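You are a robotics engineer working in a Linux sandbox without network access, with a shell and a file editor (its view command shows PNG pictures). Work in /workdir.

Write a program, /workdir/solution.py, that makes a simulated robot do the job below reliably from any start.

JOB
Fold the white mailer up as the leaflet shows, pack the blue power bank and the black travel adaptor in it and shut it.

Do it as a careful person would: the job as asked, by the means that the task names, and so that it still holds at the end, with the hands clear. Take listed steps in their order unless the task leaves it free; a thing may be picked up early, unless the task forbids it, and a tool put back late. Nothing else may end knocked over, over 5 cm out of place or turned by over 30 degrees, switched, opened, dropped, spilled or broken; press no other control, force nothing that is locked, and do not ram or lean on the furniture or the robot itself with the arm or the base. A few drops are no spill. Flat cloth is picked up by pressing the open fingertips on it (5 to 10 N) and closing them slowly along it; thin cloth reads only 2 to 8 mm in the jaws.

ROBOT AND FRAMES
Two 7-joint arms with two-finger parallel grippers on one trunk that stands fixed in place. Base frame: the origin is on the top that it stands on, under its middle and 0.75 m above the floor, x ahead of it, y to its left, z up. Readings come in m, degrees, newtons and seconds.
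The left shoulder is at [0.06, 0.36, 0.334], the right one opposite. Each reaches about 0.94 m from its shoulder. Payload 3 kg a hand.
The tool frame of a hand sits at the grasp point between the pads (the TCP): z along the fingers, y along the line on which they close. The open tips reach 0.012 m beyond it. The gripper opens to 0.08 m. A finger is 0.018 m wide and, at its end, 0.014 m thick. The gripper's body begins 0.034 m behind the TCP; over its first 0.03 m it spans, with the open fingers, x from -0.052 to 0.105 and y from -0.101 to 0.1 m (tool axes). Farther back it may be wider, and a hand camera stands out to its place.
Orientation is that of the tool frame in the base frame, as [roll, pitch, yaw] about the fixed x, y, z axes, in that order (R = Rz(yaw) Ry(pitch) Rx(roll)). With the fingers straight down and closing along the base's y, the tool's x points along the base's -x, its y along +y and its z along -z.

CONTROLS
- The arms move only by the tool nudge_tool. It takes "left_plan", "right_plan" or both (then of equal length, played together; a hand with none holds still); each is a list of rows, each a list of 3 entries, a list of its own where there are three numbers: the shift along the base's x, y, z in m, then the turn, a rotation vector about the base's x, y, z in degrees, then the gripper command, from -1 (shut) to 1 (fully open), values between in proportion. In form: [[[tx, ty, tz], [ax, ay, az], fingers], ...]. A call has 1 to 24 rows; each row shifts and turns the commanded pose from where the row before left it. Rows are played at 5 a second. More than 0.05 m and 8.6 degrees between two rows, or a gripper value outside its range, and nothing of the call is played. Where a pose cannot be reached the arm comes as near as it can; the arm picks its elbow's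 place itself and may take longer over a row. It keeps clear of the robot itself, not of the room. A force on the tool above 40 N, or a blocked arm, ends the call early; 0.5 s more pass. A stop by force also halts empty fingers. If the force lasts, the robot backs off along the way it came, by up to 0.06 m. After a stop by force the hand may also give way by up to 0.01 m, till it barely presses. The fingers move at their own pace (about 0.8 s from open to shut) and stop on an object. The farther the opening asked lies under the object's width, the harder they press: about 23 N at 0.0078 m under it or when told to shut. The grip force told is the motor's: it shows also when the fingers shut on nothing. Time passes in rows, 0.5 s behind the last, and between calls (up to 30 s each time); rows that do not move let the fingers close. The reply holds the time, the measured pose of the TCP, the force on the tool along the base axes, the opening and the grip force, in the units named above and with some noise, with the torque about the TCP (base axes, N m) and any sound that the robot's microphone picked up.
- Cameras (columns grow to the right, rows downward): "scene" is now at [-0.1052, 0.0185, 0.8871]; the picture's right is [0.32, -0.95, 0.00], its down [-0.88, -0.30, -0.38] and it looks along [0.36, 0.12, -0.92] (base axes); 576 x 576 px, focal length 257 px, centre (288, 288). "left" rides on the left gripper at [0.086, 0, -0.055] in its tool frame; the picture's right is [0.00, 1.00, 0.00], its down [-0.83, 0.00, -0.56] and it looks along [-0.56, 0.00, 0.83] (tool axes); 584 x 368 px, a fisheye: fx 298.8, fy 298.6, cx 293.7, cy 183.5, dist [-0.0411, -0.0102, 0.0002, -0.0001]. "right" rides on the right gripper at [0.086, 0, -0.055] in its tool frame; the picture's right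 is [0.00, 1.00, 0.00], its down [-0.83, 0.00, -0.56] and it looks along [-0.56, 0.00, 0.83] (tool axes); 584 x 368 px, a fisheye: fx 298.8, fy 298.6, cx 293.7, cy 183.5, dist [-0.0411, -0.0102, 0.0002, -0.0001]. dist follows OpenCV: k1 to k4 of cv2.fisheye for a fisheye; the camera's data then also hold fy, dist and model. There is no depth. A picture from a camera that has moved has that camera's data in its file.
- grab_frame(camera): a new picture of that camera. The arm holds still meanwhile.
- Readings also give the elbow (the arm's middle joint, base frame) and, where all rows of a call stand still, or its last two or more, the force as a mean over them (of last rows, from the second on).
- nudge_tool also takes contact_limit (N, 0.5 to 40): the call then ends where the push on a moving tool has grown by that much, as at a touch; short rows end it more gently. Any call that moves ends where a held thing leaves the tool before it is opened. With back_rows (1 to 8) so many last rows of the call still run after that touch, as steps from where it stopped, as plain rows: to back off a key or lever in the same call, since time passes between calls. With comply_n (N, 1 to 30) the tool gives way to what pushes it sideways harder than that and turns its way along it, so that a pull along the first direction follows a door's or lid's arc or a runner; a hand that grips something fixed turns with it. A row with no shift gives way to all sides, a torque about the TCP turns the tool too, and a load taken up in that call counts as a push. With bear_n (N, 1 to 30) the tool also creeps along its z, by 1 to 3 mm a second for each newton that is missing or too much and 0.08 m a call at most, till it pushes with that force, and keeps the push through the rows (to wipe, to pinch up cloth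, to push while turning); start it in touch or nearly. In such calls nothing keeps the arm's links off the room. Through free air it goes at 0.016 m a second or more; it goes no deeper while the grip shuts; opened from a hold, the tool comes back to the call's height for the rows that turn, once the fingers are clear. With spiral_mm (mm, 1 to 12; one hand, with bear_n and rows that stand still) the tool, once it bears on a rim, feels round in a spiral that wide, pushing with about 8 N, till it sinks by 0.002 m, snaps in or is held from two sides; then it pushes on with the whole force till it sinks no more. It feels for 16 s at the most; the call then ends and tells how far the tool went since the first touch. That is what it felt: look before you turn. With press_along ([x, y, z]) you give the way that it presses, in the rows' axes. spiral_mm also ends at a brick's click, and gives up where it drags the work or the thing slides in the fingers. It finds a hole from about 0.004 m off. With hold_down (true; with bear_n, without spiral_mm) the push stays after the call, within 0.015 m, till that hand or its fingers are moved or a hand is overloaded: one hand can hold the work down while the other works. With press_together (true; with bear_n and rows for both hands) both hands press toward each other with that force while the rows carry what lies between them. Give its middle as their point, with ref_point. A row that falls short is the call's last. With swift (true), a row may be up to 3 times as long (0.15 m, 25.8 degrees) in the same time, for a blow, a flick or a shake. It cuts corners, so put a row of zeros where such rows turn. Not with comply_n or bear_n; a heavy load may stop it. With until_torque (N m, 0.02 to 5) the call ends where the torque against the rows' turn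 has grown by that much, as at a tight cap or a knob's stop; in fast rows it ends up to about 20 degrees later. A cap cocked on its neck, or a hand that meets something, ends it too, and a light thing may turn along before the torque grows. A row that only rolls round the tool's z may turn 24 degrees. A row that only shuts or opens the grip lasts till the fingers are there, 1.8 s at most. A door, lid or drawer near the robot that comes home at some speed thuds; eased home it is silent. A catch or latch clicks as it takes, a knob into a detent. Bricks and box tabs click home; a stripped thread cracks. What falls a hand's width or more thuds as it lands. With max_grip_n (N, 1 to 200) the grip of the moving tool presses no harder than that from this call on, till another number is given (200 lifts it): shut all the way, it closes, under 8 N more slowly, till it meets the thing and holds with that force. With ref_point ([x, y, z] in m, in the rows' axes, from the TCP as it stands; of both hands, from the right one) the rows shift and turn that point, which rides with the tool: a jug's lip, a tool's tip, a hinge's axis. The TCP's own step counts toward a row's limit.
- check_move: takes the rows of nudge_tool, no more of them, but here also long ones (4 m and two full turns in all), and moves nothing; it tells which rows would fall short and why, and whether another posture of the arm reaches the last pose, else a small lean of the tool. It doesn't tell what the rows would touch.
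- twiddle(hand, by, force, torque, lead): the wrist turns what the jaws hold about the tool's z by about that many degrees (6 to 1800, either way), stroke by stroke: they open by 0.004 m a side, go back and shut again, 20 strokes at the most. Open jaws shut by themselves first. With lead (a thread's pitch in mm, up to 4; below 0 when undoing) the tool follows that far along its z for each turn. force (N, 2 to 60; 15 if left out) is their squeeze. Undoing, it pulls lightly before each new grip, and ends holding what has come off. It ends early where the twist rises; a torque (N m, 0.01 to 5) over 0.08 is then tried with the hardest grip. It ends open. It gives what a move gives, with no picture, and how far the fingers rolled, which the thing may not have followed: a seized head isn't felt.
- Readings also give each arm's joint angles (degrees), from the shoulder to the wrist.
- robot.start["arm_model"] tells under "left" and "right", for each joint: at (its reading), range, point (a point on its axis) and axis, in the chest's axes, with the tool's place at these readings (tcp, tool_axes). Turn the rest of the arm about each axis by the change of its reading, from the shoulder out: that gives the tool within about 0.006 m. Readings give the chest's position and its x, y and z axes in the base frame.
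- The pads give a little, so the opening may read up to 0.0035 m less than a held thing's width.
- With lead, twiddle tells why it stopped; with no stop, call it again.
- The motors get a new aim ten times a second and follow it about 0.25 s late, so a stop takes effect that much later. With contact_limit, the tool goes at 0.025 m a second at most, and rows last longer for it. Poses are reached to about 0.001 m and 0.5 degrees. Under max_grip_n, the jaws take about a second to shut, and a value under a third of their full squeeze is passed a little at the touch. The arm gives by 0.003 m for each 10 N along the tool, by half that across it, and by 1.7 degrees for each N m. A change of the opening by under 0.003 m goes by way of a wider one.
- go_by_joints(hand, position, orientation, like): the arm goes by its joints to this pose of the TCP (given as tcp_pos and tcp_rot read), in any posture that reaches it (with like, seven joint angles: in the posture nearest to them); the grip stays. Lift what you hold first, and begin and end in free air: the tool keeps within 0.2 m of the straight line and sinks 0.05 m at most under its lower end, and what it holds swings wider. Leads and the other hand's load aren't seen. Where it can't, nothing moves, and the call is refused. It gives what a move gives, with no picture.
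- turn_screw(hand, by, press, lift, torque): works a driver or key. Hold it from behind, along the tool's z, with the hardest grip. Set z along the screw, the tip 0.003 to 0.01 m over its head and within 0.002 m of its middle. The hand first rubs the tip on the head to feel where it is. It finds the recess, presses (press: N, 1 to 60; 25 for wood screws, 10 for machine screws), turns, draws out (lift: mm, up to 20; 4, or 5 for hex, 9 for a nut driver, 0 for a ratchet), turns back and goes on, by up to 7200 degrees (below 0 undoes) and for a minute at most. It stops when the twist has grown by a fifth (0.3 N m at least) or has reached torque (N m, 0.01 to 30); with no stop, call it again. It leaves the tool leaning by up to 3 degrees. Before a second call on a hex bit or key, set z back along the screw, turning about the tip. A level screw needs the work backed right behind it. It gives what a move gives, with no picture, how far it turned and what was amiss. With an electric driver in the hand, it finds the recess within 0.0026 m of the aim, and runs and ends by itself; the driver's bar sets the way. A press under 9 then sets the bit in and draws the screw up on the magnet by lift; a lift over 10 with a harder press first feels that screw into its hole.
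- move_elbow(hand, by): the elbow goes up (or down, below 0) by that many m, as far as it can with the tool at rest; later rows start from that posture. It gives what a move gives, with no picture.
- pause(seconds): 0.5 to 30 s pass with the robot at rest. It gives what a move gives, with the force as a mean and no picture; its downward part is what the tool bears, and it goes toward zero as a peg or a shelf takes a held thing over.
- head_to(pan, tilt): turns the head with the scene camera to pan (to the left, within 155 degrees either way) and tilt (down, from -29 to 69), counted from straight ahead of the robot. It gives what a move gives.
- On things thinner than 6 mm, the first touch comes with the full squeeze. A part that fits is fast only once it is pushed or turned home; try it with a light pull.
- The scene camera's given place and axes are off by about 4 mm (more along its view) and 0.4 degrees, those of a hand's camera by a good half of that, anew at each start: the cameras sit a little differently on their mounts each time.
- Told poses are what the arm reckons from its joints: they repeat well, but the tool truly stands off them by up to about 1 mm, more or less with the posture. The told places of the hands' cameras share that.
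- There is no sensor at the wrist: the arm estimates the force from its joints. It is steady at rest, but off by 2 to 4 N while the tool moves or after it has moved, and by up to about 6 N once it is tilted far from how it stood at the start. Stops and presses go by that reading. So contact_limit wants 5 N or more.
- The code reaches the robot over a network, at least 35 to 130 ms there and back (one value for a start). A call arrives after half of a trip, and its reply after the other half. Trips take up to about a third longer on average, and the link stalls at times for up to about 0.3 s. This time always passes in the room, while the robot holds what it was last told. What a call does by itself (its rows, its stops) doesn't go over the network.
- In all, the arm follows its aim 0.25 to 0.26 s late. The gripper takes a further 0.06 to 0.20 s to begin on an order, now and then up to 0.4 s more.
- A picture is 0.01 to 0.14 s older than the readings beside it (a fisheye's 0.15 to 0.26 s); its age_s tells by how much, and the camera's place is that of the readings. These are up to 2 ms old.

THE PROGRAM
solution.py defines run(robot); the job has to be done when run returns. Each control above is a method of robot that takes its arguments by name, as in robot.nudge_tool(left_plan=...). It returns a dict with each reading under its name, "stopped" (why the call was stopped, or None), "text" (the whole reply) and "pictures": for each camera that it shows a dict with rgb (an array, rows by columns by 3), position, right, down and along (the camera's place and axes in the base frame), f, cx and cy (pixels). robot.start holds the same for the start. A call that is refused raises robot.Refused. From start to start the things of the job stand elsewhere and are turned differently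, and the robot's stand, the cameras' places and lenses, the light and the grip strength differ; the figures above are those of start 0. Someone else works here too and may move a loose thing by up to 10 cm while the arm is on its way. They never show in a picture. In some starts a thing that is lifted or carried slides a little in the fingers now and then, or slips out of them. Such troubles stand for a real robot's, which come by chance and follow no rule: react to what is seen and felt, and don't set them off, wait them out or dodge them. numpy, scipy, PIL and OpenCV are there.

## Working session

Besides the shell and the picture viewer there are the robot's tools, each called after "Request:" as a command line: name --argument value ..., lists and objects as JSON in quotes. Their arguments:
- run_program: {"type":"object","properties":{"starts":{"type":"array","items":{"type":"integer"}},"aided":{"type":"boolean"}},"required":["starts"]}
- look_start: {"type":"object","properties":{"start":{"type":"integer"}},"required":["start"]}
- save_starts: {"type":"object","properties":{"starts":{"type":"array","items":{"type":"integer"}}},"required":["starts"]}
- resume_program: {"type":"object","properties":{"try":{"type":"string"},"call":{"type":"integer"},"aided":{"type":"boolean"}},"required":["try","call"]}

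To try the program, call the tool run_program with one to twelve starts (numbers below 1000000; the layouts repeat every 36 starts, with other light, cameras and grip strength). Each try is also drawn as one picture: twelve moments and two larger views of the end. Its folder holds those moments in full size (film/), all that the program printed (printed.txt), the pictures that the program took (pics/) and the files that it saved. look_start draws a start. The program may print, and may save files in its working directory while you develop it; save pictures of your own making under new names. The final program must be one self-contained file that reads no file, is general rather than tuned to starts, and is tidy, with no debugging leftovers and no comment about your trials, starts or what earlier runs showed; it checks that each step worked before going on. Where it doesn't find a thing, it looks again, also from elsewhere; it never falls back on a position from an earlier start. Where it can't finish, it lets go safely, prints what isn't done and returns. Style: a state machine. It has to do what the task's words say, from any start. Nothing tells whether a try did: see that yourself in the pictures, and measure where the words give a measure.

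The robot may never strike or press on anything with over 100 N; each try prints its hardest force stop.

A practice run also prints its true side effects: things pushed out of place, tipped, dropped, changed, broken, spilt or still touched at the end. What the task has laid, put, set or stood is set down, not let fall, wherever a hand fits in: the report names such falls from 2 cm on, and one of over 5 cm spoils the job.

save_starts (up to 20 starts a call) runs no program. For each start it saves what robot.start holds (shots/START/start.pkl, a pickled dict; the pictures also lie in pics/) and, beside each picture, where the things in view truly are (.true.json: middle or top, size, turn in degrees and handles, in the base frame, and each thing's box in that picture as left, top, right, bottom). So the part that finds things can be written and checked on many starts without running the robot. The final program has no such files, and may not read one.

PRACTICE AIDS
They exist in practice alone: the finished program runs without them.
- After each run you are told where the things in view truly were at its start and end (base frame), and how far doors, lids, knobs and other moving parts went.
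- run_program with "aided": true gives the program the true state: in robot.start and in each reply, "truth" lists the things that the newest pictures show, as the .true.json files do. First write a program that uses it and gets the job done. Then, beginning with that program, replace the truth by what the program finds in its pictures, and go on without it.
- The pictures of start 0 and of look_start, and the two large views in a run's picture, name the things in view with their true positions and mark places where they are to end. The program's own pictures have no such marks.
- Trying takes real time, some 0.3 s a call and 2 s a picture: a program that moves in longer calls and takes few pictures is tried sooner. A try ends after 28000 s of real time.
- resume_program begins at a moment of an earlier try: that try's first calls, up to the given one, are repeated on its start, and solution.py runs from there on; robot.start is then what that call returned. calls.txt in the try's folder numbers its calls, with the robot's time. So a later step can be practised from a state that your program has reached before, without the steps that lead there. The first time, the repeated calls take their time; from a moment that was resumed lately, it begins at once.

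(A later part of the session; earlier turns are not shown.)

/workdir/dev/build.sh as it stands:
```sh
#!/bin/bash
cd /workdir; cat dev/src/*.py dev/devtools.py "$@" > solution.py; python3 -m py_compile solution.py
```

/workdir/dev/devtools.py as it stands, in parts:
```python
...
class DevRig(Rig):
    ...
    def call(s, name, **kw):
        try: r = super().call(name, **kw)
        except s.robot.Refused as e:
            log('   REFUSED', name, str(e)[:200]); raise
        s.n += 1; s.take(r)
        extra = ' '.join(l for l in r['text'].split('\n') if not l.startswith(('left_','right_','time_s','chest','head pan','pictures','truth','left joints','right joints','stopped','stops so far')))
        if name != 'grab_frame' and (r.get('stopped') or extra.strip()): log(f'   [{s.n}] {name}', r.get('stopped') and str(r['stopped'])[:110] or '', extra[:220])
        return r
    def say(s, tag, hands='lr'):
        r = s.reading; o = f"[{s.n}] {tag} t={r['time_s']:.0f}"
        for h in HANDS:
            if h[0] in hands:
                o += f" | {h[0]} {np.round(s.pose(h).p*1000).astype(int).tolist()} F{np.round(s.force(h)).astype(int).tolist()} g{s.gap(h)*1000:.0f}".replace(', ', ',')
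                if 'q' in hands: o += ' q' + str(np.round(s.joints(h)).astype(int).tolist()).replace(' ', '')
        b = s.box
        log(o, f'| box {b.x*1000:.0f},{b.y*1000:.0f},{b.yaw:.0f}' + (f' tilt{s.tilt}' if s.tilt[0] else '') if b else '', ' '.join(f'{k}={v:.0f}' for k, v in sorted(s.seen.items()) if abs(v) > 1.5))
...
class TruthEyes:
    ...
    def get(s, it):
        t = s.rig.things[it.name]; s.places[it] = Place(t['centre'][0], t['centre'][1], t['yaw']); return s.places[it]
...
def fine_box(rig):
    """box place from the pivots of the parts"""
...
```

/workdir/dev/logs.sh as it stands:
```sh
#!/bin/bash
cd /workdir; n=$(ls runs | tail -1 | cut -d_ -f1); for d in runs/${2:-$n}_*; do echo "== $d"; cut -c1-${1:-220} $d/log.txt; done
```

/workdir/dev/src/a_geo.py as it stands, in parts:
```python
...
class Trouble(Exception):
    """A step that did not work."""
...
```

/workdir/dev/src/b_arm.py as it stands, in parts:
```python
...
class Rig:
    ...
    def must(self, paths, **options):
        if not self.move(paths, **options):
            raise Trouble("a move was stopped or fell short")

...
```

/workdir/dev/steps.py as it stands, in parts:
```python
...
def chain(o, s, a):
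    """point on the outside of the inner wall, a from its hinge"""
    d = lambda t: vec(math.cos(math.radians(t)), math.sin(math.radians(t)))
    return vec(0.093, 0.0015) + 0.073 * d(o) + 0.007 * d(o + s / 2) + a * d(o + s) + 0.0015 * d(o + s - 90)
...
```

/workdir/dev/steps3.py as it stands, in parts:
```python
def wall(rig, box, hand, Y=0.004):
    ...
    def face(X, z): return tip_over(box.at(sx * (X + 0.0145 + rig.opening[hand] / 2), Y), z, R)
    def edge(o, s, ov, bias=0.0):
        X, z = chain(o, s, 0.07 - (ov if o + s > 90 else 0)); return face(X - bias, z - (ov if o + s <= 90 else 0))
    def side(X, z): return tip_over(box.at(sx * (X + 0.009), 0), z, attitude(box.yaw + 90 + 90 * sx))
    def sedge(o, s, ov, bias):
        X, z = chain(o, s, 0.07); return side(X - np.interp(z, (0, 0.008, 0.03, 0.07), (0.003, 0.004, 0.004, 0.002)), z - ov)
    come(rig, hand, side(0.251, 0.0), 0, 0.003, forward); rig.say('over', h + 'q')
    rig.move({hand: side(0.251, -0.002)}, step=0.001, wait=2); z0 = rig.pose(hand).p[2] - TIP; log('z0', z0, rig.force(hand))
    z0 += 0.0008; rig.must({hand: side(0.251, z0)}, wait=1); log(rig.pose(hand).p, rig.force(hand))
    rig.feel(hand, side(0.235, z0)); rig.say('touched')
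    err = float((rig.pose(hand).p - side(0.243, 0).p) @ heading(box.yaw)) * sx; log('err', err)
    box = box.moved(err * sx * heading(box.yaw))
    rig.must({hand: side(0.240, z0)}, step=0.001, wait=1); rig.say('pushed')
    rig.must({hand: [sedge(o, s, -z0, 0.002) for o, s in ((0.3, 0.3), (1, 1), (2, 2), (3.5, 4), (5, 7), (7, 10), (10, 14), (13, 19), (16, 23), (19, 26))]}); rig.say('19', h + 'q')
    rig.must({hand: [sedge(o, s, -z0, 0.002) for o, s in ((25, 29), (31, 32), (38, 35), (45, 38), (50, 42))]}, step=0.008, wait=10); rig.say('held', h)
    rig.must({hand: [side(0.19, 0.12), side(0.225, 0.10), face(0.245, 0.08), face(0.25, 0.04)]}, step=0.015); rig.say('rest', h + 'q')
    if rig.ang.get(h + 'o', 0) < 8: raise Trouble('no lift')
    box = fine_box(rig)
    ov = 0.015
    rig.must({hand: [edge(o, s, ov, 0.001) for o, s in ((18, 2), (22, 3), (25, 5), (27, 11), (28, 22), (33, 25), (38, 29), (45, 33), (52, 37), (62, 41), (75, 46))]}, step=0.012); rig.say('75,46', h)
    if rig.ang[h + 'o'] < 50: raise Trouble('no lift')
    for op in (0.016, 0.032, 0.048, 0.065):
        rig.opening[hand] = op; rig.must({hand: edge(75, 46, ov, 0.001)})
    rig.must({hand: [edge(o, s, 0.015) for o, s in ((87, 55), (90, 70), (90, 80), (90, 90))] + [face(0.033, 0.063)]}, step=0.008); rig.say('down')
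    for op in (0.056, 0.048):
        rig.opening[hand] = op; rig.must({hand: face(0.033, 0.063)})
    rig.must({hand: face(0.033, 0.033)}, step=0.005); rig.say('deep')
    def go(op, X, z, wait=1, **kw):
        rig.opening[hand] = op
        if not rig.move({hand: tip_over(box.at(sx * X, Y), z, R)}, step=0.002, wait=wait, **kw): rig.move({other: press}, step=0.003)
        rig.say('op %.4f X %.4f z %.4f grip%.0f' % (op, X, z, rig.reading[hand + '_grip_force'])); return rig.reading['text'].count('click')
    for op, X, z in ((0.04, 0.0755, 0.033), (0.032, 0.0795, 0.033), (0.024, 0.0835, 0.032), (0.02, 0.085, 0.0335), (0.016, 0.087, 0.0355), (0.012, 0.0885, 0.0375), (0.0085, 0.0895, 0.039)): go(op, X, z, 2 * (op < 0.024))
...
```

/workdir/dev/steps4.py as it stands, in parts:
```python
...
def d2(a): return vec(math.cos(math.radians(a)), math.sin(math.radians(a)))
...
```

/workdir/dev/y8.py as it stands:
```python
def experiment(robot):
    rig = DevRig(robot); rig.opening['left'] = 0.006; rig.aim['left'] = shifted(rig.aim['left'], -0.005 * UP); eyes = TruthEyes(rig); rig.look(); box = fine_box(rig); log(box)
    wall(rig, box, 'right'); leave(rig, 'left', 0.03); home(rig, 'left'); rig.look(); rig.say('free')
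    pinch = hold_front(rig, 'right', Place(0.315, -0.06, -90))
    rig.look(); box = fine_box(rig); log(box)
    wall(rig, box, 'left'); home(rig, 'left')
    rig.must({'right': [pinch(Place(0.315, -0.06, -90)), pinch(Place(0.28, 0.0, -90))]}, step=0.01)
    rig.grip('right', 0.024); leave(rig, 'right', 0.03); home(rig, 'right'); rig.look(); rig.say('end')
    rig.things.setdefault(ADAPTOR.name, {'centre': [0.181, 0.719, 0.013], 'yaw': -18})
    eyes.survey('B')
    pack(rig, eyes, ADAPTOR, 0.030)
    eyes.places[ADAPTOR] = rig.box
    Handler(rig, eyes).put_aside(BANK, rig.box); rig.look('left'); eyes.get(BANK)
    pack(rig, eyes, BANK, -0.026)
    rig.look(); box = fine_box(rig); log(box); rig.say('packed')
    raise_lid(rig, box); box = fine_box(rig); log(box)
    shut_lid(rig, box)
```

```bash
cd /workdir; cat dev/steps.py dev/steps2.py dev/steps4.py dev/x1.py dev/x2.py dev/y7.py dev/src/h_fold.py
```

```text
def on_lid(box, beta, lam, s, d, X, short=0.0):
    b, l = math.radians(beta), math.radians(lam)
    Y = 0.0615 + (0.0725 - short) * math.cos(b) + s * math.cos(l) - d * math.sin(l)
    z = 0.0015 + (0.0725 - short) * math.sin(b) + s * math.sin(l) + d * math.cos(l)
    return box.at(X, Y, z)
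def crank(rig, box):
    def pin(box, beta, short=0.0005): return Pose(on_lid(box, beta, 0, 0.062, 0.030, 0.082, short), attitude(box.yaw + 90))
    for first in (0, 80):
        rig.must({'right': [pin(box, b) for b in np.arange(first + 7, 137.5, 6.5)] + [pin(box, 137)]}, wait=1); rig.say('deep')
        rig.call('pause', seconds=4)
        rig.must({'right': [pin(box, b) for b in np.linspace(130, 80, 7)]})
    rig.by('left', 0.03 * UP, step=0.015); rig.by('left', 0.2 * UP); rig.say('up')
    rig.rest('left')
    rig.must({'right': pin(Place(0.305, -0.035, -90), 73, 0)}, step=0.012); rig.say('slid', 'r')
    rig.grip('right', 0.03); rig.by('right', 0.1 * UP); rig.rest('right'); rig.look(); rig.say('look', '')
def first_lift(flap, top=45, bias=0.003):
    return [flap.arc(a, 0.0005, bias) for a in np.linspace(0, top, 10)]
def second_lift(flap, top, bias=0.002):
    return [flap.arc(a, 0.011, bias) for a in [16, 16, 22, 28, 34, 40, 47, 54, 62, 70] + list(range(80, top + 1, 10))]
def front_wall(rig):
    box = fine_box(rig); log(box); hand, other = 'right', 'left'
    flap = Flap(box.at(0.025, -0.0615), heading(box.yaw - 90), 0.0725, attitude(box.yaw + 180)); L = flap.length
    hold = tip_over(box.at(-0.115, 0.042), CARD, attitude(box.yaw - 90, 4, box.yaw - 90))
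    rig.opening.update(left=0.07, right=0)
    rig.swing({hand: flap.at(L + 0.004, 0.1), other: shifted(hold, 0.1 * UP)}); rig.say('over', 'lrq')
    rig.must({hand: flap.at(L + 0.004, 0.006), other: shifted(hold, 0.004 * UP)}, step=0.02)
    rig.must({other: shifted(hold, -0.007 * UP)}, step=0.002); rig.say('hold', other[0])
    rig.must({hand: [flap.at(L + 0.004, -0.0005), flap.at(L - 0.004, -0.0005)]}, step=0.003); rig.say('pushed')
    rig.must({hand: first_lift(flap, 45, 0.004)}); rig.say('lift', hand[0])
    rig.must({hand: [flap.arc(45, 0.001, -0.005), flap.at(L + 0.004, 0.55 * L), flap.arc(16, 0.011, -0.006)]}, step=0.012); rig.say('rest', hand[0])
    rig.must({hand: second_lift(flap, 100, 0.003)}); rig.say('100', hand[0])
    if rig.ang['F'] < 45: raise Trouble('not raised')
    def over(a): return flap.arc(a, 0.013)
    for again in range(2):
        for a in (120, 130, 136, 140):
            ok = rig.move({hand: [over(a - 10), over(a - 5), over(a)]} if a == 120 else {hand: over(a)}, wait=1); rig.say('%d' % a, hand[0])
            if not ok or rig.force(hand)[2] > 12: break
        rig.call('pause', seconds=4); rig.say('held', hand[0])
        rig.move({hand: [over(b) for b in np.arange(a, 60, -10)]}, wait=2); rig.say('back', hand[0])
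        if again == 0: rig.move({hand: [over(b) for b in (80, 90, 100)]})
    rig.move({h: shifted(rig.aim[h], 0.1 * UP) for h in HANDS})
def press(rig, hand, pose, opening, depth=0.007):
    rig.opening[hand] = opening
    rig.swing({hand: shifted(pose, (0.115 - pose.p[2]) * UP)}); rig.must({hand: shifted(pose, 0.004 * UP)}, step=0.02)
    rig.must({hand: shifted(pose, -depth * UP)}, step=0.002); rig.say('hold', hand[0] + 'q')
def carry(rig, hand, box, goal):
    turn = about(UP, goal.yaw - box.yaw); aim = rig.aim[hand]
    rig.must({hand: Pose(goal.at() + turn @ (aim.p - box.at()), turn @ aim.R)}, step=0.006, wait=1); rig.say('carried', hand[0] + 'q')
def ear(rig, box, hand, sy, top=153):
    sx = -SIDE[hand]
    def fork(e, height=0.048, dY=0):
        u = heading(box.yaw) * sx * math.cos(math.radians(e)) - heading(box.yaw + 90) * sy * math.sin(math.radians(e))
        return tip_over(box.at(sx * 0.090, sy * (0.0615 + dY)) + 0.044 * u, height, attitude(bearing(-u), 13 * (sy > 0), bearing(u)))
    rig.opening[hand] = 0.05
    rig.swing({hand: fork(0, 0.13, 0.012)})
    rig.must({hand: fork(0, 0.05, 0.012)}, step=0.02)
    rig.opening[hand] = 0.012
    rig.must({hand: fork(0)}, step=0.003); rig.grip(hand, 0, max_grip_n=12); rig.say('pinched', hand[0] + 'q')
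    rig.must({hand: [fork(e) for e in np.linspace(0, 90, 12)]}); rig.say('90', hand[0] + 'q')
    ok = rig.move({hand: [fork(e) for e in np.linspace(90, top, 9)]}, wait=1); rig.say('top', hand[0] + 'q')
    rig.call('pause', seconds=4)
    rig.must({hand: [fork(e) for e in np.linspace(top, 88, 9)]}); rig.say('back', hand[0])
    rig.grip(hand, 0.02, max_grip_n=200); rig.by(hand, 0.09 * UP); rig.say('free', '')
def ears(rig):
    for hand in ('right', 'left'):
        other = OTHER[hand]; rig.look(); box = fine_box(rig); log(box); sx = -SIDE[hand]
        press(rig, other, tip_over(box.at(-sx * 0.175, -0.012), CARD, attitude(box.yaw + 90 - 90 * sx)), 0.055)
        goal = Place(0.325, sx * 0.012, -90); carry(rig, other, box, goal)
        rig.look(); box = fine_box(rig); log(box)
        for sy in (-1, 1): ear(rig, box, hand, sy)
        rig.rest(hand)
        carry(rig, other, box, Place(0.30, 0.03, -90))
        rig.by(other, 0.12 * UP); rig.rest(other)
def chain(o, s, a):
    """point on the outside of the inner wall, a from its hinge"""
    d = lambda t: vec(math.cos(math.radians(t)), math.sin(math.radians(t)))
    return vec(0.093, 0.0015) + 0.073 * d(o) + 0.007 * d(o + s / 2) + a * d(o + s) + 0.0015 * d(o + s - 90)
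def wall(rig, box, hand):
    sx = -SIDE[hand]; R = attitude(box.yaw + 90); Y = -0.005
    def face(X, z): return tip_over(box.at(sx * (X + 0.0145 + rig.opening[hand] / 2), Y), z, R)
    def edge(o, s, ov, bias=0.0):
        X, z = chain(o, s, 0.07 - (ov if o + s > 90 else 0)); return face(X - bias, z - (ov if o + s <= 90 else 0))
    rig.opening[hand] = 0
    rig.swing({hand: face(0.248, 0.1)}); rig.say('over', hand[0] + 'q')
    rig.must({hand: face(0.248, 0.005)}, step=0.02)
    rig.must({hand: [face(0.248, -0.0005), face(0.240, -0.0005)]}, step=0.003); rig.say('pushed')
    rig.must({hand: [edge(o, 0.8 * o, 0.0005, 0.003) for o in (1, 2, 4, 6, 9, 12, 16, 20)]}); rig.say('20', hand[0])
    rig.must({hand: [edge(o, 0.8 * o, 0.0005, 0.003) for o in (25, 30, 35, 40, 45)]}, wait=5); rig.say('45', hand[0])
    rig.must({hand: [face(0.2, 0.11), face(0.255, 0.07)]}, step=0.015); rig.say('rest', hand[0])
    rig.opening[hand] = 0.065
    rig.must({hand: face(0.245, 0.07)}, step=0.008)
    rig.look(hand); rig.look()
    o0, s0 = rig.ang[hand[0] + 'o'], rig.ang[hand[0] + 't'] + rig.ang[hand[0] + 'i']; ov = 0.015
    rig.must({hand: edge(o0, s0, ov, -0.008)}, step=0.012); rig.say('behind', hand[0] + 'q')
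    rig.must({hand: [edge(o0, s0, ov, 0.001)] + [edge(o, s, ov, 0.001) for o, s in ((o0 + 2, s0 + 8), (26, 18), (32, 24), (38, 29), (45, 33), (52, 37))]}, step=0.01); rig.say('52,37', hand[0])
    for o, s in ((62, 41), (75, 46), (87, 55), (90, 70), (90, 80), (90, 90)):
        rig.must({hand: edge(o, s, ov)}, step=0.006, wait=1); rig.say('%d,%d' % (o, s), hand[0])
    rig.look(hand); rig.look()
    rig.must({hand: face(0.033, 0.063)}, step=0.004, wait=1); rig.say('down', hand[0])
    for op in (0.058, 0.052, 0.048):
        rig.opening[hand] = op; rig.must({hand: face(0.033, 0.063)}, wait=1)
    rig.say('outer in', hand[0])
    rig.must({hand: face(0.033, 0.038)}, step=0.004, wait=1); rig.say('deep', hand[0])
    for op in (0.04, 0.032, 0.024, 0.016):
        rig.opening[hand] = op; rig.must({hand: face(0.095 - op - 0.0145, 0.038)}, wait=2); rig.say('op %.3f' % op, hand[0])
    rig.opening[hand] = 0; rig.must({hand: tip_over(box.at(sx * 0.0895, Y), 0.038, R)}, wait=4); rig.say('shut', hand[0])
def travel(rig, hand, goal):
    q = posture(hand, goal)
    if q is None: raise Trouble('no posture')
    reply = rig.call("go_by_joints", hand=hand, position=goal.p.tolist(), like=q.tolist(), orientation=Rotation.from_matrix(goal.R).as_euler("xyz", degrees=True).tolist())
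    rig.aim[hand] = rig.pose(hand) if reply["stopped"] else goal
def roomy(hand, pose, z):
    off = pose.p - FOOT[hand]; off[2] = 0; r = np.linalg.norm(off)
    return Pose(FOOT[hand] + off * max(1, 0.33 / r) + z * UP, pose.R)
def forward(hand, pose, z):
    dy = pose.p[1] - FOOT[hand][1]
    return Pose(vec(max(pose.p[0], 0.06 + math.sqrt(max(0.33 ** 2 - dy ** 2, 0))), pose.p[1], z), pose.R)
def come(rig, hand, pose, opening, over, out=roomy):
    """by joints to a place above, then down to `over` above the pose"""
    rig.opening[hand] = opening
    travel(rig, hand, out(hand, pose, 0.2))
    rig.must({hand: [out(hand, pose, min(0.2, pose.p[2] + over + 0.02)), shifted(pose, over * UP)]}, step=0.025)
def leave(rig, hand, over, out=roomy):
    pose = rig.aim[hand]
    rig.must({hand: [shifted(pose, over * UP), out(hand, pose, pose.p[2] + over + 0.02), out(hand, pose, max(0.2, pose.p[2] + over + 0.02))]})
def home(rig, hand): travel(rig, hand, rest_pose(hand))
def ear(rig, box, hand, sy, top=153):
    sx = -SIDE[hand]; rad, z = (0.049, 0.050) if sy > 0 else (0.042, 0.050)
    def fork(e, height=z, dY=0):
        u = heading(box.yaw) * sx * math.cos(math.radians(e)) - heading(box.yaw + 90) * sy * math.sin(math.radians(e))
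        lean = (sy > 0) * np.interp(e, (50, 120), (0, 16))
        return tip_over(box.at(sx * 0.090, sy * (0.0615 + dY)) + rad * u, height - 0.009 * math.sin(math.radians(lean)), attitude(bearing(-u), lean, bearing(u)))
    come(rig, hand, fork(0, z, 0.012), 0.05, 0.035); rig.say('over', hand[0] + 'q')
    rig.must({hand: fork(0, z + 0.002, 0.012)}, step=0.02)
    rig.opening[hand] = 0.012
    rig.must({hand: fork(0)}, step=0.003); rig.grip(hand, 0, max_grip_n=12); rig.say('pinched', hand[0] + 'q')
    rig.must({hand: [fork(e) for e in np.linspace(0, 90, 12)]}); rig.say('90', hand[0] + 'q')
    ok = rig.move({hand: [fork(e) for e in np.linspace(90, top, 9)]}, wait=1); rig.say('top', hand[0] + 'q')
    rig.call('pause', seconds=4)
    rig.must({hand: [fork(e) for e in np.linspace(top, 88, 9)]}); rig.say('back', hand[0])
    rig.grip(hand, 0.02, max_grip_n=200); leave(rig, hand, 0.04); rig.say('free', '')
def ears(rig, hand, X):
    other = OTHER[hand]; rig.look(); box = fine_box(rig); log(box); sx = -SIDE[hand]
    pose = tip_over(box.at(-sx * X, 0.04), CARD, attitude(box.yaw + 90 - 90 * sx))
    come(rig, other, pose, 0, 0.004, forward); rig.must({other: shifted(pose, -0.005 * UP)}, step=0.002); rig.say('hold', other[0] + 'q')
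    for sy in (-1, 1): ear(rig, box, hand, sy)
    leave(rig, other, 0.01, forward)
    home(rig, hand); home(rig, other)
def carry(rig, hand, goal):
    rig.look(); box = fine_box(rig); log(box); sx = -SIDE[hand]
    def pinch(box, dY=0, z=0.056): return tip_over(box.at(sx * 0.03, -0.0615 + dY), z, attitude(box.yaw + 90 + 90 * sx))
    come(rig, hand, pinch(box, -0.008), 0.04, 0.03); rig.must({hand: pinch(box, -0.008)}, step=0.015)
    rig.opening[hand] = 0.008; rig.must({hand: pinch(box)}, step=0.003); rig.grip(hand, 0, max_grip_n=200); rig.say('pinched', hand[0] + 'q')
    rig.must({hand: pinch(goal)}, step=0.01); rig.say('carried', hand[0] + 'q')
    rig.grip(hand, 0.04); leave(rig, hand, 0.03); home(rig, hand)
def pack(rig, eyes, item, X):
    handler = Handler(rig, eyes); depth = 0.009
    grasp, place = handler.pick(item, depth); hand = grasp.hand; rig.say('picked %.3f' % grasp.across, hand[0] + 'q')
    rig.look(); box = fine_box(rig); log(box)
    def at(z): return tip_over(box.at(X, 0.004), z, attitude(box.yaw + 90))
    high = 0.095 + item.height - depth
    rig.must({hand: shifted(rig.aim[hand], (at(high).p[2] - rig.aim[hand].p[2]) * UP)}, step=0.025)
    rig.swing({hand: tip_over(box.at(-SIDE[hand] * 0.145, 0), high, at(high).R)}); rig.must({hand: at(high)}, step=0.03); rig.say('over', hand[0] + 'q'); rig.look(hand)
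    rig.move({hand: at(0.038)}, step=0.008, contact_limit=8); rig.say('in', hand[0])
    rig.move({hand: at(0.028)}, step=0.001, contact_limit=5); rig.say('low', hand[0])
    rig.grip(hand, grasp.across + 0.006); rig.call('pause', seconds=1); rig.look(hand); log(rig.things[item.name])
    leave(rig, hand, 0.06); home(rig, hand)
def d2(a): return vec(math.cos(math.radians(a)), math.sin(math.radians(a)))
HINGE = vec(0.063, 0.074)
def on_tuck(lam, T, u): return HINGE + 0.12 * d2(lam) + u * d2(lam + T) + 0.0015 * d2(lam + T - 90)
def raise_lid(rig, box, hand='right'):
    R = attitude(box.yaw + 90, 20, box.yaw + 90)
    def behind(lam, back=0.0):
        P = HINGE + (0.1215 - 0.0135 * (lam > 70)) * d2(lam) + 0.0015 * d2(lam - 90) + (0.0103 + back) * d2(-20) + 0.0124 * (lam > 70) * d2(70)
        return Pose(box.at(0, *P), R)
    come(rig, hand, behind(4, 0.02), 0, 0.08); rig.must({hand: behind(4, 0.015)}, step=0.015); rig.say('behind', hand[0] + 'q')
    rig.must({hand: behind(4, 0.0)}, step=0.005); rig.say('pressed', hand[0])
    for lam in range(15, 106, 10):
        rig.must({hand: [behind(lam - 5, -0.002), behind(lam, -0.002)]}); rig.say('lam %d' % lam, hand[0])
    rig.call('pause', seconds=3); rig.say('held', hand[0] + 'q')
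    rig.must({hand: [behind(l) for l in (95, 85, 75, 71)]}); rig.by(hand, 0.05 * UP, step=0.015); rig.look(); rig.say('free', hand[0])
def shut_lid(rig, box, hand='right'):
    R = attitude(box.yaw + 180); rig.opening[hand] = OPEN; lam0 = rig.ang['B'] + rig.ang['L']
    def rear(lam, s):
        Y, z = HINGE + s * d2(lam) + 0.0015 * d2(lam - 90); return tip_over(box.at(0, Y - rig.opening[hand] / 2), z, R)
    first = shifted(rear(lam0, 0.12), 0.006 * heading(box.yaw + 90))
    rig.must({hand: shifted(first, 0.04 * UP)}); rig.say('over', hand[0] + 'q')
    rig.must({hand: shifted(first, -0.02 * UP)}, step=0.01); rig.say('astride', hand[0])
    for lam, s, op in ((100, 0.095, 0.08), (110, 0.09, 0.08), (120, 0.085, 0.08), (130, 0.078, 0.08), (134, 0.074, 0.072), (136, 0.072, 0.064), (138, 0.07, 0.056), (143, 0.065, 0.056), (147, 0.062, 0.056), (151, 0.062, 0.056), (156, 0.062, 0.056),
                       (158, 0.062, 0.064), (160, 0.062, 0.072), (163, 0.064, 0.08), (168, 0.066, 0.08), (173, 0.066, 0.08), (177, 0.066, 0.08), (180, 0.066, 0.08), (183, 0.066, 0.08)):
        rig.opening[hand] = op; ok = rig.move({hand: rear(lam, s)}, step=0.006, wait=1); rig.say('lam %d' % lam, hand[0])
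        if not ok or rig.force(hand)[2] > 12: break
    rig.call('pause', seconds=3); rig.say('held', hand[0] + 'q')
    rig.by(hand, 0.03 * UP, step=0.004); rig.say('up', hand[0]); rig.call('pause', seconds=3); rig.look(hand); rig.look(); rig.say('free', hand[0])
def experiment(robot):
    rig = DevRig(robot); eyes = TruthEyes(rig)
    rig.rest(*HANDS); eyes.survey()
    handler = Handler(rig, eyes); slider = Slider(rig, eyes)
    for it in (BANK, ADAPTOR):
        for _ in range(3):
            p = eyes.places[it]; log(it.name, p)
            if abs(p.y) > 0.38: break
            handler.put_aside(it, rig.box); rig.say('aside'); rig.rest(*HANDS); eyes.item(it)
    P = slider.push; D = slider.drag
    def push(h, path, w): log('  push', h, path[1], path[-1]); P(h, path, w)
    def drag(s, d): log('  drag', d); D(s, d)
    slider.push = push; slider.drag = drag
    slider.slide_flat(Place(0.06, 0, -90)); rig.say('DONE')
def first_lift(flap, top=45, bias=0.003):
    return [flap.arc(a, 0.0005, bias) for a in np.linspace(0, top, 10)]
def second_lift(flap, top, bias=0.002):
    return [flap.arc(a, 0.011, bias) for a in [16, 16, 22, 28, 34, 40, 47, 54, 62, 70] + list(range(80, top + 1, 10))]
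def tuck(rig):
    box = fine_box(rig); log(box); hand, other = 'right', 'left'
    flap = Flap(box.at(0.04, 0.254), heading(box.yaw + 90), 0.0665, attitude(box.yaw + 180)); L = flap.length
    hold = tip_over(box.at(-0.068, 0.12), CARD, attitude(box.yaw + 18))
    rig.opening.update(left=0.04, right=0)
    rig.swing({hand: flap.at(L + 0.004, 0.07), other: shifted(hold, 0.07 * UP)}); rig.say('over', 'lrq')
    rig.must({hand: flap.at(L + 0.004, 0.006), other: shifted(hold, 0.004 * UP)}, step=0.02)
    rig.must({hand: [flap.at(L + 0.004, -0.0005), flap.at(L - 0.003, -0.0005)]}, step=0.003); rig.say('pushed', hand[0])
    flap = flap._replace(hinge=flap.hinge - 0.003 * flap.outward)
    rig.must({other: shifted(hold, -0.007 * UP)}, step=0.002); rig.say('hold', other[0])
    rig.must({hand: first_lift(flap)}); rig.say('lift', hand[0])
    rig.must({hand: [flap.arc(45, 0.001, -0.005), flap.at(L + 0.004, 0.55 * L), flap.arc(16, 0.011, -0.006)]}, step=0.012); rig.say('rest', hand[0])
    rig.must({hand: second_lift(flap, 100)}); rig.say('100', hand[0])
    if rig.ang['T'] < 45: raise Trouble('not raised')
    for a in (110, 120, 130, 140, 150, 160):
        ok = rig.move({hand: [flap.arc(a - 5, 0.013), flap.arc(a, 0.013)]}, wait=1); rig.say('%d' % a, hand[0])
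        if not ok or rig.force(hand)[2] > 12: break
    rig.call('pause', seconds=5); rig.say('held', hand[0])
    rig.move({hand: [flap.arc(b, 0.013) for b in np.arange(a, 60, -10)]}, wait=2); rig.say('back', hand[0])
    rig.move({h: shifted(rig.aim[h], 0.08 * UP) for h in HANDS})
def wings(rig):
    box = fine_box(rig); log(box); L = 0.063
    def both(f, turn): return {h: f(Flap(box.at(-SIDE[h] * 0.082, 0.206), heading(box.yaw + 90 + 90 * SIDE[h]), L, attitude(box.yaw + 90 - turn * SIDE[h]))) for h in HANDS}
    rig.opening.update(left=0, right=0)
    rig.swing(both(lambda f: f.at(L + 0.008, 0.07), 0)); rig.say('over', 'lrq')
    rig.must(both(lambda f: f.at(L + 0.008, 0.005), 0), step=0.02)
    rig.must(both(lambda f: [f.at(L + 0.008, -0.0005), f.at(L - 0.0015, -0.0005)], 0), step=0.003); rig.say('squeeze')
    rig.must(both(lambda f: first_lift(f, 45, 0.002), 0)); rig.say('lift')
    rig.must(both(lambda f: [f.arc(45, 0.001, -0.005), f.at(L + 0.01, 0.55 * L)], 0), step=0.012); rig.say('rest')
    rig.must(both(lambda f: [f.at(L + 0.01, 0.55 * L), f.arc(16, 0.011, -0.007)], 90), step=0.012); rig.say('turned', 'lrq')
    rig.must(both(lambda f: second_lift(f, 120, 0.0015), 90)); rig.say('120', 'lrq')
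    for a in (130, 140, 150):
        ok = rig.move(both(lambda f: [f.arc(a - 5, 0.013 + (a - 125) / 3000), f.arc(a, 0.013 + (a - 120) / 3000)], 90), wait=1); rig.say('%d' % a)
        if not ok or rig.force('left')[2] > 12: break
    rig.call('pause', seconds=5); rig.say('held')
    rig.move(both(lambda f: [f.arc(b, 0.014) for b in np.arange(a - 10, 60, -10)], 90), wait=2); rig.say('back')
    rig.move({h: shifted(rig.aim[h], 0.06 * UP) for h in HANDS})
def experiment(robot):
    rig = DevRig(robot); rig.look()
    tuck(rig)
    rig.rest(*HANDS); rig.look(); rig.say('look', '')
    box = fine_box(rig); log(box)
    Slider(rig, None).drag([box.at(0, 0.1)], vec(0.12 - box.x, -box.y)); rig.rest(*HANDS); rig.look(); rig.say('dragged', '')
    wings(rig)
    rig.rest(*HANDS); rig.look(); rig.say('look', '')
def experiment(robot):
    rig = DevRig(robot); rig.opening['right'] = 0; rig.aim['right'] = shifted(rig.aim['right'], -0.004 * UP); eyes = TruthEyes(rig)
    rig.look(); box = Place(0.296, -0.041, -90.0)
    ear(rig, box, 'left', 1); leave(rig, 'right', 0.01, forward); home(rig, 'left'); home(rig, 'right')
    rig.look(); rig.say('look', '')
    if rig.ang['lw'] < 84: return
    carry(rig, 'right', Place(0.295, 0.075, -90))
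    ears(rig, 'right', 0.155)
    rig.look(); rig.say('look', '')
    box = fine_box(rig); log(box)
    def grab(gap, Y, z, yaw):
        rig.opening['left'] = gap; return tip_over(box.at(-0.092, Y), z, attitude(box.yaw + yaw))
    come(rig, 'left', grab(0.044, 0.004, 0.07, 6), 0.044, 0.012); rig.say('over', 'lq')
    for gap, Y, z, yaw in ((0.044, 0.004, 0.070, 6), (0.036, 0.003, 0.068, 9), (0.028, 0.002, 0.066, 12), (0.02, 0.001, 0.063, 15), (0.012, 0, 0.06, 18), (0.006, 0, 0.057, 18)):
        rig.must({'left': grab(gap, Y, z, yaw)}, step=0.002, wait=1)
    rig.say('grab', 'l'); rig.look(); box = fine_box(rig); log(box)
    wall(rig, box, 'right'); leave(rig, 'left', 0.03); home(rig, 'left'); rig.look(); rig.say('free')
    pinch = hold_front(rig, 'right', Place(0.315, -0.06, -90))
    rig.look(); box = fine_box(rig); log(box)
    wall(rig, box, 'left'); home(rig, 'left')
    rig.must({'right': [pinch(Place(0.315, -0.06, -90)), pinch(Place(0.28, 0.0, -90))]}, step=0.01)
    rig.grip('right', 0.024); leave(rig, 'right', 0.03); home(rig, 'right'); rig.look(); rig.say('end')
    rig.things.setdefault(ADAPTOR.name, {'centre': [0.181, 0.719, 0.013], 'yaw': -18})
    eyes.survey('B')
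    pack(rig, eyes, ADAPTOR, 0.030)
    eyes.places[ADAPTOR] = rig.box
    Handler(rig, eyes).put_aside(BANK, rig.box); rig.look('left'); eyes.get(BANK)
    pack(rig, eyes, BANK, -0.026)
    rig.look(); box = fine_box(rig); log(box); rig.say('packed')
    raise_lid(rig, box); box = fine_box(rig); log(box)
    shut_lid(rig, box)


# ---------------------------------------------------------------------------- folding

class Flap(namedtuple("Flap", "hinge outward length R")):
    """A panel with a level hinge on the table, and how a shut hand stands that pushes it from its edge."""

    def at(self, distance, height):
        """The tip's side that faces the hinge at that distance from it, its lowest corner at that height."""
        pose = tip_over(self.hinge, height, self.R)
        ahead = (pose.p - self.hinge) @ self.outward - extent(self.R, -self.outward)
        return shifted(pose, (distance - ahead) * self.outward)

    def arc(self, angle, overlap, squeeze=0.0):
        """The tip behind the panel at that angle, that far past its edge, and pressed that far toward the hinge."""
        s, c = math.sin(math.radians(angle)), math.cos(math.radians(angle))
        radius = self.length - squeeze - overlap * (angle > 90)
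        return self.at(radius * c + CARD / 2 * s, radius * s + CARD / 2 * (1 - c) - overlap * (angle <= 90))
```

```bash
cd /workdir; dev/logs.sh 230 062; dev/logs.sh 200 061 | head -40; ls runs | tail -8; ls runs/062_start9 runs/062_start9/film
```

```text
== runs/062_start9
Place(x=np.float64(0.29735736370336496), y=np.float64(0.07400274658839205), yaw=-89.11930157997068)
[3] over t=444 | r [302,-186,16] F[2,0,0] g0 q[36,17,0,170,0,-7,-55] | box 297,74,-89 B=88 F=87 L=-80 lbe=84 lfe=86 lw=87 rfe=86
z0 -9.99999999999994e-05 [-0.6 -1.1  6.4]
[ 0.3015 -0.186   0.013 ] [ 0.  -0.3 -0.2]
   [6] nudge_tool stopped in row 10 (right hand): the force on the tool changed by as much as was asked; the commanded pose now  
[7] touched t=451 | l [297,166,74] F[0,1,18] g4 | r [301,-179,13] F[1,0,1] g0 | box 297,74,-89 B=87 F=88 L=-80 lbe=85 lfe=87 lw=87 rfe=86
err 0.0010319218284226737
[8] pushed t=452 | l [297,167,74] F[0,2,18] g4 | r [301,-178,13] F[2,-9,0] g0 | box 297,74,-89 B=87 F=88 L=-80 lbe=85 lfe=87 lw=87 rfe=86
[9] 19 t=455 | r [300,-152,91] F[2,0,-2] g0 q[42,-3,-1,170,-1,13,-50] | box 298,76,-89 B=88 F=88 lbe=87 lfe=89 lw=87 rbe=88 rfe=86
[11] held t=461 | r [299,-74,148] F[2,-1,0] g0 | box 298,76,-89 B=88 F=88 lbe=87 lfe=89 lw=87 rbe=88 rfe=86 rw=88
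[12] rest t=466 | r [305,-191,53] F[3,-1,1] g0 q[26,6,6,172,-8,2,38] | box 298,76,-89 B=88 F=88 L=-80 lbe=87 lfe=89 lw=87 rbe=88
Traceback (most recent call last):
  File "solution.py", line 755, in run
    try: experiment(robot)
         ~~~~~~~~~~^^^^^^^
  File "solution.py", line 1016, in experiment
    wall(rig, box, 'right'); leave(rig, 'left', 0.03); home(rig, 'left'); rig.look(); rig.say('free')
    ~~~~^^^^^^^^^^^^^^^^^^^
  File "solution.py", line 945, in wall
    if rig.ang.get(h + 'o', 0) < 8: raise Trouble('no lift')
                                    ^^^^^^^^^^^^^^^^^^^^^^^^
<run_path>.Trouble: no lift

== runs/061_start9
Place(x=np.float64(0.29735736370336496), y=np.float64(0.07400274658839205), yaw=-89.11930157997068)
   [5] nudge_tool stopped in row 6 (right hand): the force on the tool changed by as much as was asked; the commanded pose now l 
--- 0.003 0.004 0.0005 0.003 err 0.0009 [ 300.7 -178.5   12.5] [ 1. -8.  1.]
[8] up t=451 | l [297,166,74] F[-1,1,18] g4 | r [302,-177,26] F[1,-8,0] g0 | box 298,75,-89 B=87 F=88 L=-80 lbe=86 lfe=88 lw=87 rfe=86 ri=3 ro=2 rt=3
   [11] nudge_tool stopped in row 8 (right hand): the force on the tool changed by as much as was asked; the commanded pose now l 
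--- 0.003 0.004 0.0005 0.01 err -0.0008 [ 301.2 -177.5   12.9] [ 2. -7. -0.]
[14] up t=460 | l [297,166,74] F[0,2,20] g4 | r [301,-176,26] F[2,-9,-1] g0 | box 298,76,-89 B=88 F=88 L=-80 lbe=87 lfe=89 lw=87 rfe=86 ri=3 ro=2 rt=3
   [17] nudge_tool stopped in row 8 (right hand): the force on the tool changed by as much as was asked; the commanded pose now l 
--- 0.002 0.004 0.0005 0.01 err -0.0008 [ 301.2 -177.1   13.2] [ 1. -6.  0.]
[20] up t=468 | l [297,166,74] F[1,2,20] g4 | r [301,-175,25] F[1,-9,0] g0 | box 298,77,-89 B=88 F=88 L=-80 lbe=88 lfe=90 lw=87 rfe=86 ri=4 ro=2 rt=4
   [23] nudge_tool stopped in row 8 (right hand): the force on the tool changed by as much as was asked; the commanded pose now l 
--- 0.003 0.005 0.0012 0.01 err -0.0010 [ 300.9 -176.    13.1] [ 2. -9.  1.]
[26] up t=477 | l [298,166,74] F[1,2,19] g4 | r [301,-173,26] F[0,-9,0] g0 | box 298,79,-89 B=88 F=88 L=-80 lbe=90 lfe=92 lw=87 rfe=86 ri=4 ro=2 rt=4
   [29] nudge_tool stopped in row 9 (right hand): the force on the tool changed by as much as was asked; the commanded pose now l 
--- 0.003 0.003 0.0012 0.003 err -0.0020 [ 300.9 -173.5   13.3] [ 1. -8. -1.]
[32] up t=486 | l [298,166,74] F[0,0,19] g4 | r [301,-173,26] F[1,-6,-1] g0 | box 297,80,-89 B=88 F=88 L=-80 lbe=91 lfe=93 lw=87 rfe=86 ri=3 ro=2 rt=3
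   [35] nudge_tool stopped in row 9 (right hand): the force on the tool changed by as much as was asked; the commanded pose now l 
--- 0.003 0.005 0.0018 0.01 err -0.0009 [ 300.5 -172.4   13.5] [ 1. -7.  1.]
[38] up t=495 | l [298,166,74] F[2,1,19] g4 | r [301,-170,27] F[2,-5,0] g0 | box 297,82,-89 B=88 F=88 L=-80 lbe=93 lfe=96 lw=87 rfe=86 ri=3 ro=2 rt=3
055_start9
056_start9
057_start9
058_start9
059_start9
060_start9
061_start9
062_start9
runs/062_start9:
calls.txt
film
film.png
log.txt
pics
printed.txt
solution.py

runs/062_start9/film:
00_439s.png
01_439s.png
02_440s.png
03_440s.png
04_440s.png
05_440s.png
06_440s.png
07_466s.png
08_466s.png
09_466s.png
10_466s.png
11_466s.png
```

```bash
cd /workdir; python3 - <<'E'
s=open('dev/steps3.py').read()
a=s.index("    rig.must({hand: [sedge(o, s, -z0, 0.002) for o, s in ((0.3")
b=s.index("    for op in (0.016, 0.032, 0.048, 0.065):")
new='''    def inner(s, bias):
        X, z = chain(0, s, 0.07 - bias) + z0 * d2(s + 90); return side(X, z)
    for ss in ((1, 3, 6, 10, 15, 20), (26, 33, 40), (47, 54, 62)):
        rig.must({hand: [inner(s, 0.0035) for s in ss]}); rig.say('s %d' % ss[-1], h)
    rig.call('pause', seconds=3); rig.say('held', h)
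    rig.must({hand: [inner(62, -0.006), side(0.25, 0.07), face(0.25, 0.05), face(0.25, 0.005)]}, step=0.015); rig.say('rest', h + 'q')
    if rig.ang.get(h + 't', 0) + rig.ang.get(h + 'i', 0) < 8: raise Trouble('no lift')
    box = fine_box(rig)
    ov = 0.012
    for pairs in (((0, 13), (3, 19), (6, 24), (10, 30)), ((15, 36), (20, 41), (27, 44)), ((35, 46), (45, 47), (52, 48)), ((62, 49), (75, 51))):
        rig.must({hand: [edge(o, s, np.interp(o, (0, 45), (0.012, 0.015)), 0.001) for o, s in pairs]}, step=0.012); rig.say('%d,%d' % pairs[-1], h)
    ov = 0.015
    if rig.ang[h + 'o'] < 50: raise Trouble('no lift')
'''
s=s[:a]+new+s[b:]
s=s.replace("edge(75, 46, ov, 0.001)","edge(75, 51, ov, 0.001)").replace("((87, 55), (90, 70)","((87, 57), (90, 70)")
open('dev/steps3.py','w').write(s)
E
dev/build.sh dev/steps.py dev/steps2.py dev/steps3.py dev/steps4.py dev/y8.py
```

```text
(no output)
```

Request:
resume_program --try "058_start9" --call 229 --aided true

```text
start 9: the program ran to its end; ended at 514 s after 49 calls; force stops 1, the hardest at 40 N; side effects: post box front is still touched; picture: runs/063_start9/film.png
truly, at the start (base frame, m): white mailer middle [0.078, 0.155, 0.002], turned -91.0 degrees; blue power bank middle [0.261, 0.551, 0.011], turned 72.0 degrees; white mailer inside top [0.082, 0.155, 0.003], turned -91.0 degrees; black travel adaptor middle [0.256, -0.165, 0.013], turned 87.0 degrees; yellow long-sleeved t-shirt middle [0.565, 0.044, 0.024], its own corners (two of the hem, then the upper outer ends) [[0.627, 0.084, 0.009], [0.631, 0.043, 0.006], [0.601, -0.035, 0.008], [0.488, 0.052, 0.006]], the middle of its top edge [0.589, -0.039, 0.006], 18% lying open; red t-shirt middle [0.552, 0.34, 0.023],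 its own corners (two of the hem, then the upper outer ends) [[0.636, 0.308, 0.007], [0.553, 0.295, 0.026], [0.521, 0.387, 0.006], [0.629, 0.224, 0.006]], the middle of its top edge [0.461, 0.346, 0.008], 25% lying open; laundry tray middle [0.56, 0.19, 0.02], turned -90.0 degrees; white mailer tuck flap middle [0.365, 0.149, 0.002], turned to -0.0 degrees (shut 90.0, open 0.0); mailer leaflet middle [0.591, 0.748, 0.133], turned -91.0 degrees; white mailer left lid wing middle [0.275, 0.26, 0.002], turned to 0.0 degrees (shut 90.0, open 0.0); white mailer right lid wing middle [0.27, 0.041, 0.002], turned to 0.0 degrees (shut 90.0, open 0.0); white mailer lid middle [0.272, 0.151, 0.002], turned to -0.0 degrees (shut 90.0, open 0.0); white mailer left back ear middle [0.177, 0.271, 0.002], turned to 0.0 degrees (shut 90.0, open 0.0); white mailer left inner wall middle [0.082, 0.364, 0.002], turned to 0.0 degrees (shut 90.0, open 0.0); white mailer right back ear middle [0.171, 0.035, 0.002], turned to 0.0 degrees (shut 90.0, open 0.0)
truly, at the end (base frame, m): white mailer middle [0.298, 0.074, 0.002], turned -89.0 degrees; blue power bank middle [0.261, 0.551, 0.011], turned 72.0 degrees; white mailer right front ear middle [0.258, -0.018, 0.041], turned to 86.2 degrees (shut 90.0, open 0.0); white mailer front wall middle [0.229, 0.073, 0.037], turned to 78.8 degrees (shut 90.0, open 0.0); white mailer right inner wall middle [0.299, -0.032, 0.077], turned to 78.5 degrees (shut 90.0, open 0.0); white mailer right outer wall middle [0.299, -0.042, 0.03], turned to 51.1 degrees (shut 90.0, open 0.0); white mailer right wall top middle [0.3, -0.065, 0.062], turned to 30.8 degrees (shut 90.0, open 0.0); white mailer right back ear middle [0.348, -0.015, 0.044],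 turned to 88.8 degrees (shut 90.0, open 0.0); white mailer back wall middle [0.373, 0.075, 0.036], turned to 68.4 degrees (shut 90.0, open 0.0); white mailer left front ear middle [0.255, 0.166, 0.041], turned to 85.2 degrees (shut 90.0, open 0.0); white mailer left back ear middle [0.345, 0.168, 0.044], turned to 83.0 degrees (shut 90.0, open 0.0); white mailer left outer wall middle [0.296, 0.204, 0.002], turned to 0.2 degrees (shut 90.0, open 0.0); white mailer right lid wing middle [0.452, -0.006, 0.084], turned to 88.1 degrees (shut 90.0, open 0.0); white mailer lid middle [0.445, 0.077, 0.058], turned to -79.9 degrees (shut 90.0, open 0.0); white mailer left wall top middle [0.295, 0.244, 0.002], turned to 0.7 degrees (shut 90.0, open 0.0); white mailer left lid wing middle [0.449, 0.16, 0.084], turned to 86.6 degrees (shut 90.0, open 0.0)
truly, parts that move: white mailer tuck flap turns from 90 (shut) to 0 (open) degrees: -0 at the start, -0 to 92.1 on the way, 92 at the end; white mailer left lid wing turns from 90 (shut) to 0 (open) degrees: 0 at the start, 0 to 86.7 on the way, 86.6 at the end; white mailer right lid wing turns from 90 (shut) to 0 (open) degrees: 0 at the start, 0 to 88.2 on the way, 88.1 at the end; white mailer lid turns from 90 (shut) to 0 (open) degrees: -0 at the start, -79.9 to -0 on the way, -79.9 at the end; white mailer left back ear turns from 90 (shut) to 0 (open) degrees: 0 at the start, 0 to 86.8 on the way, 83 at the end; white mailer left inner wall turns from 90 (shut) to 0 (open) degrees: 0 at the start, 0 to 0 on the way, -0 at the end; white mailer right back ear turns from 90 (shut) to 0 (open) degrees: 0 at the start, 0 to 90.1 on the way, 88.8 at the end; white mailer left front ear turns from 90 (shut) to 0 (open) degrees: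 86.4 at the start, 85.2 to 88.8 on the way, 85.2 at the end
```

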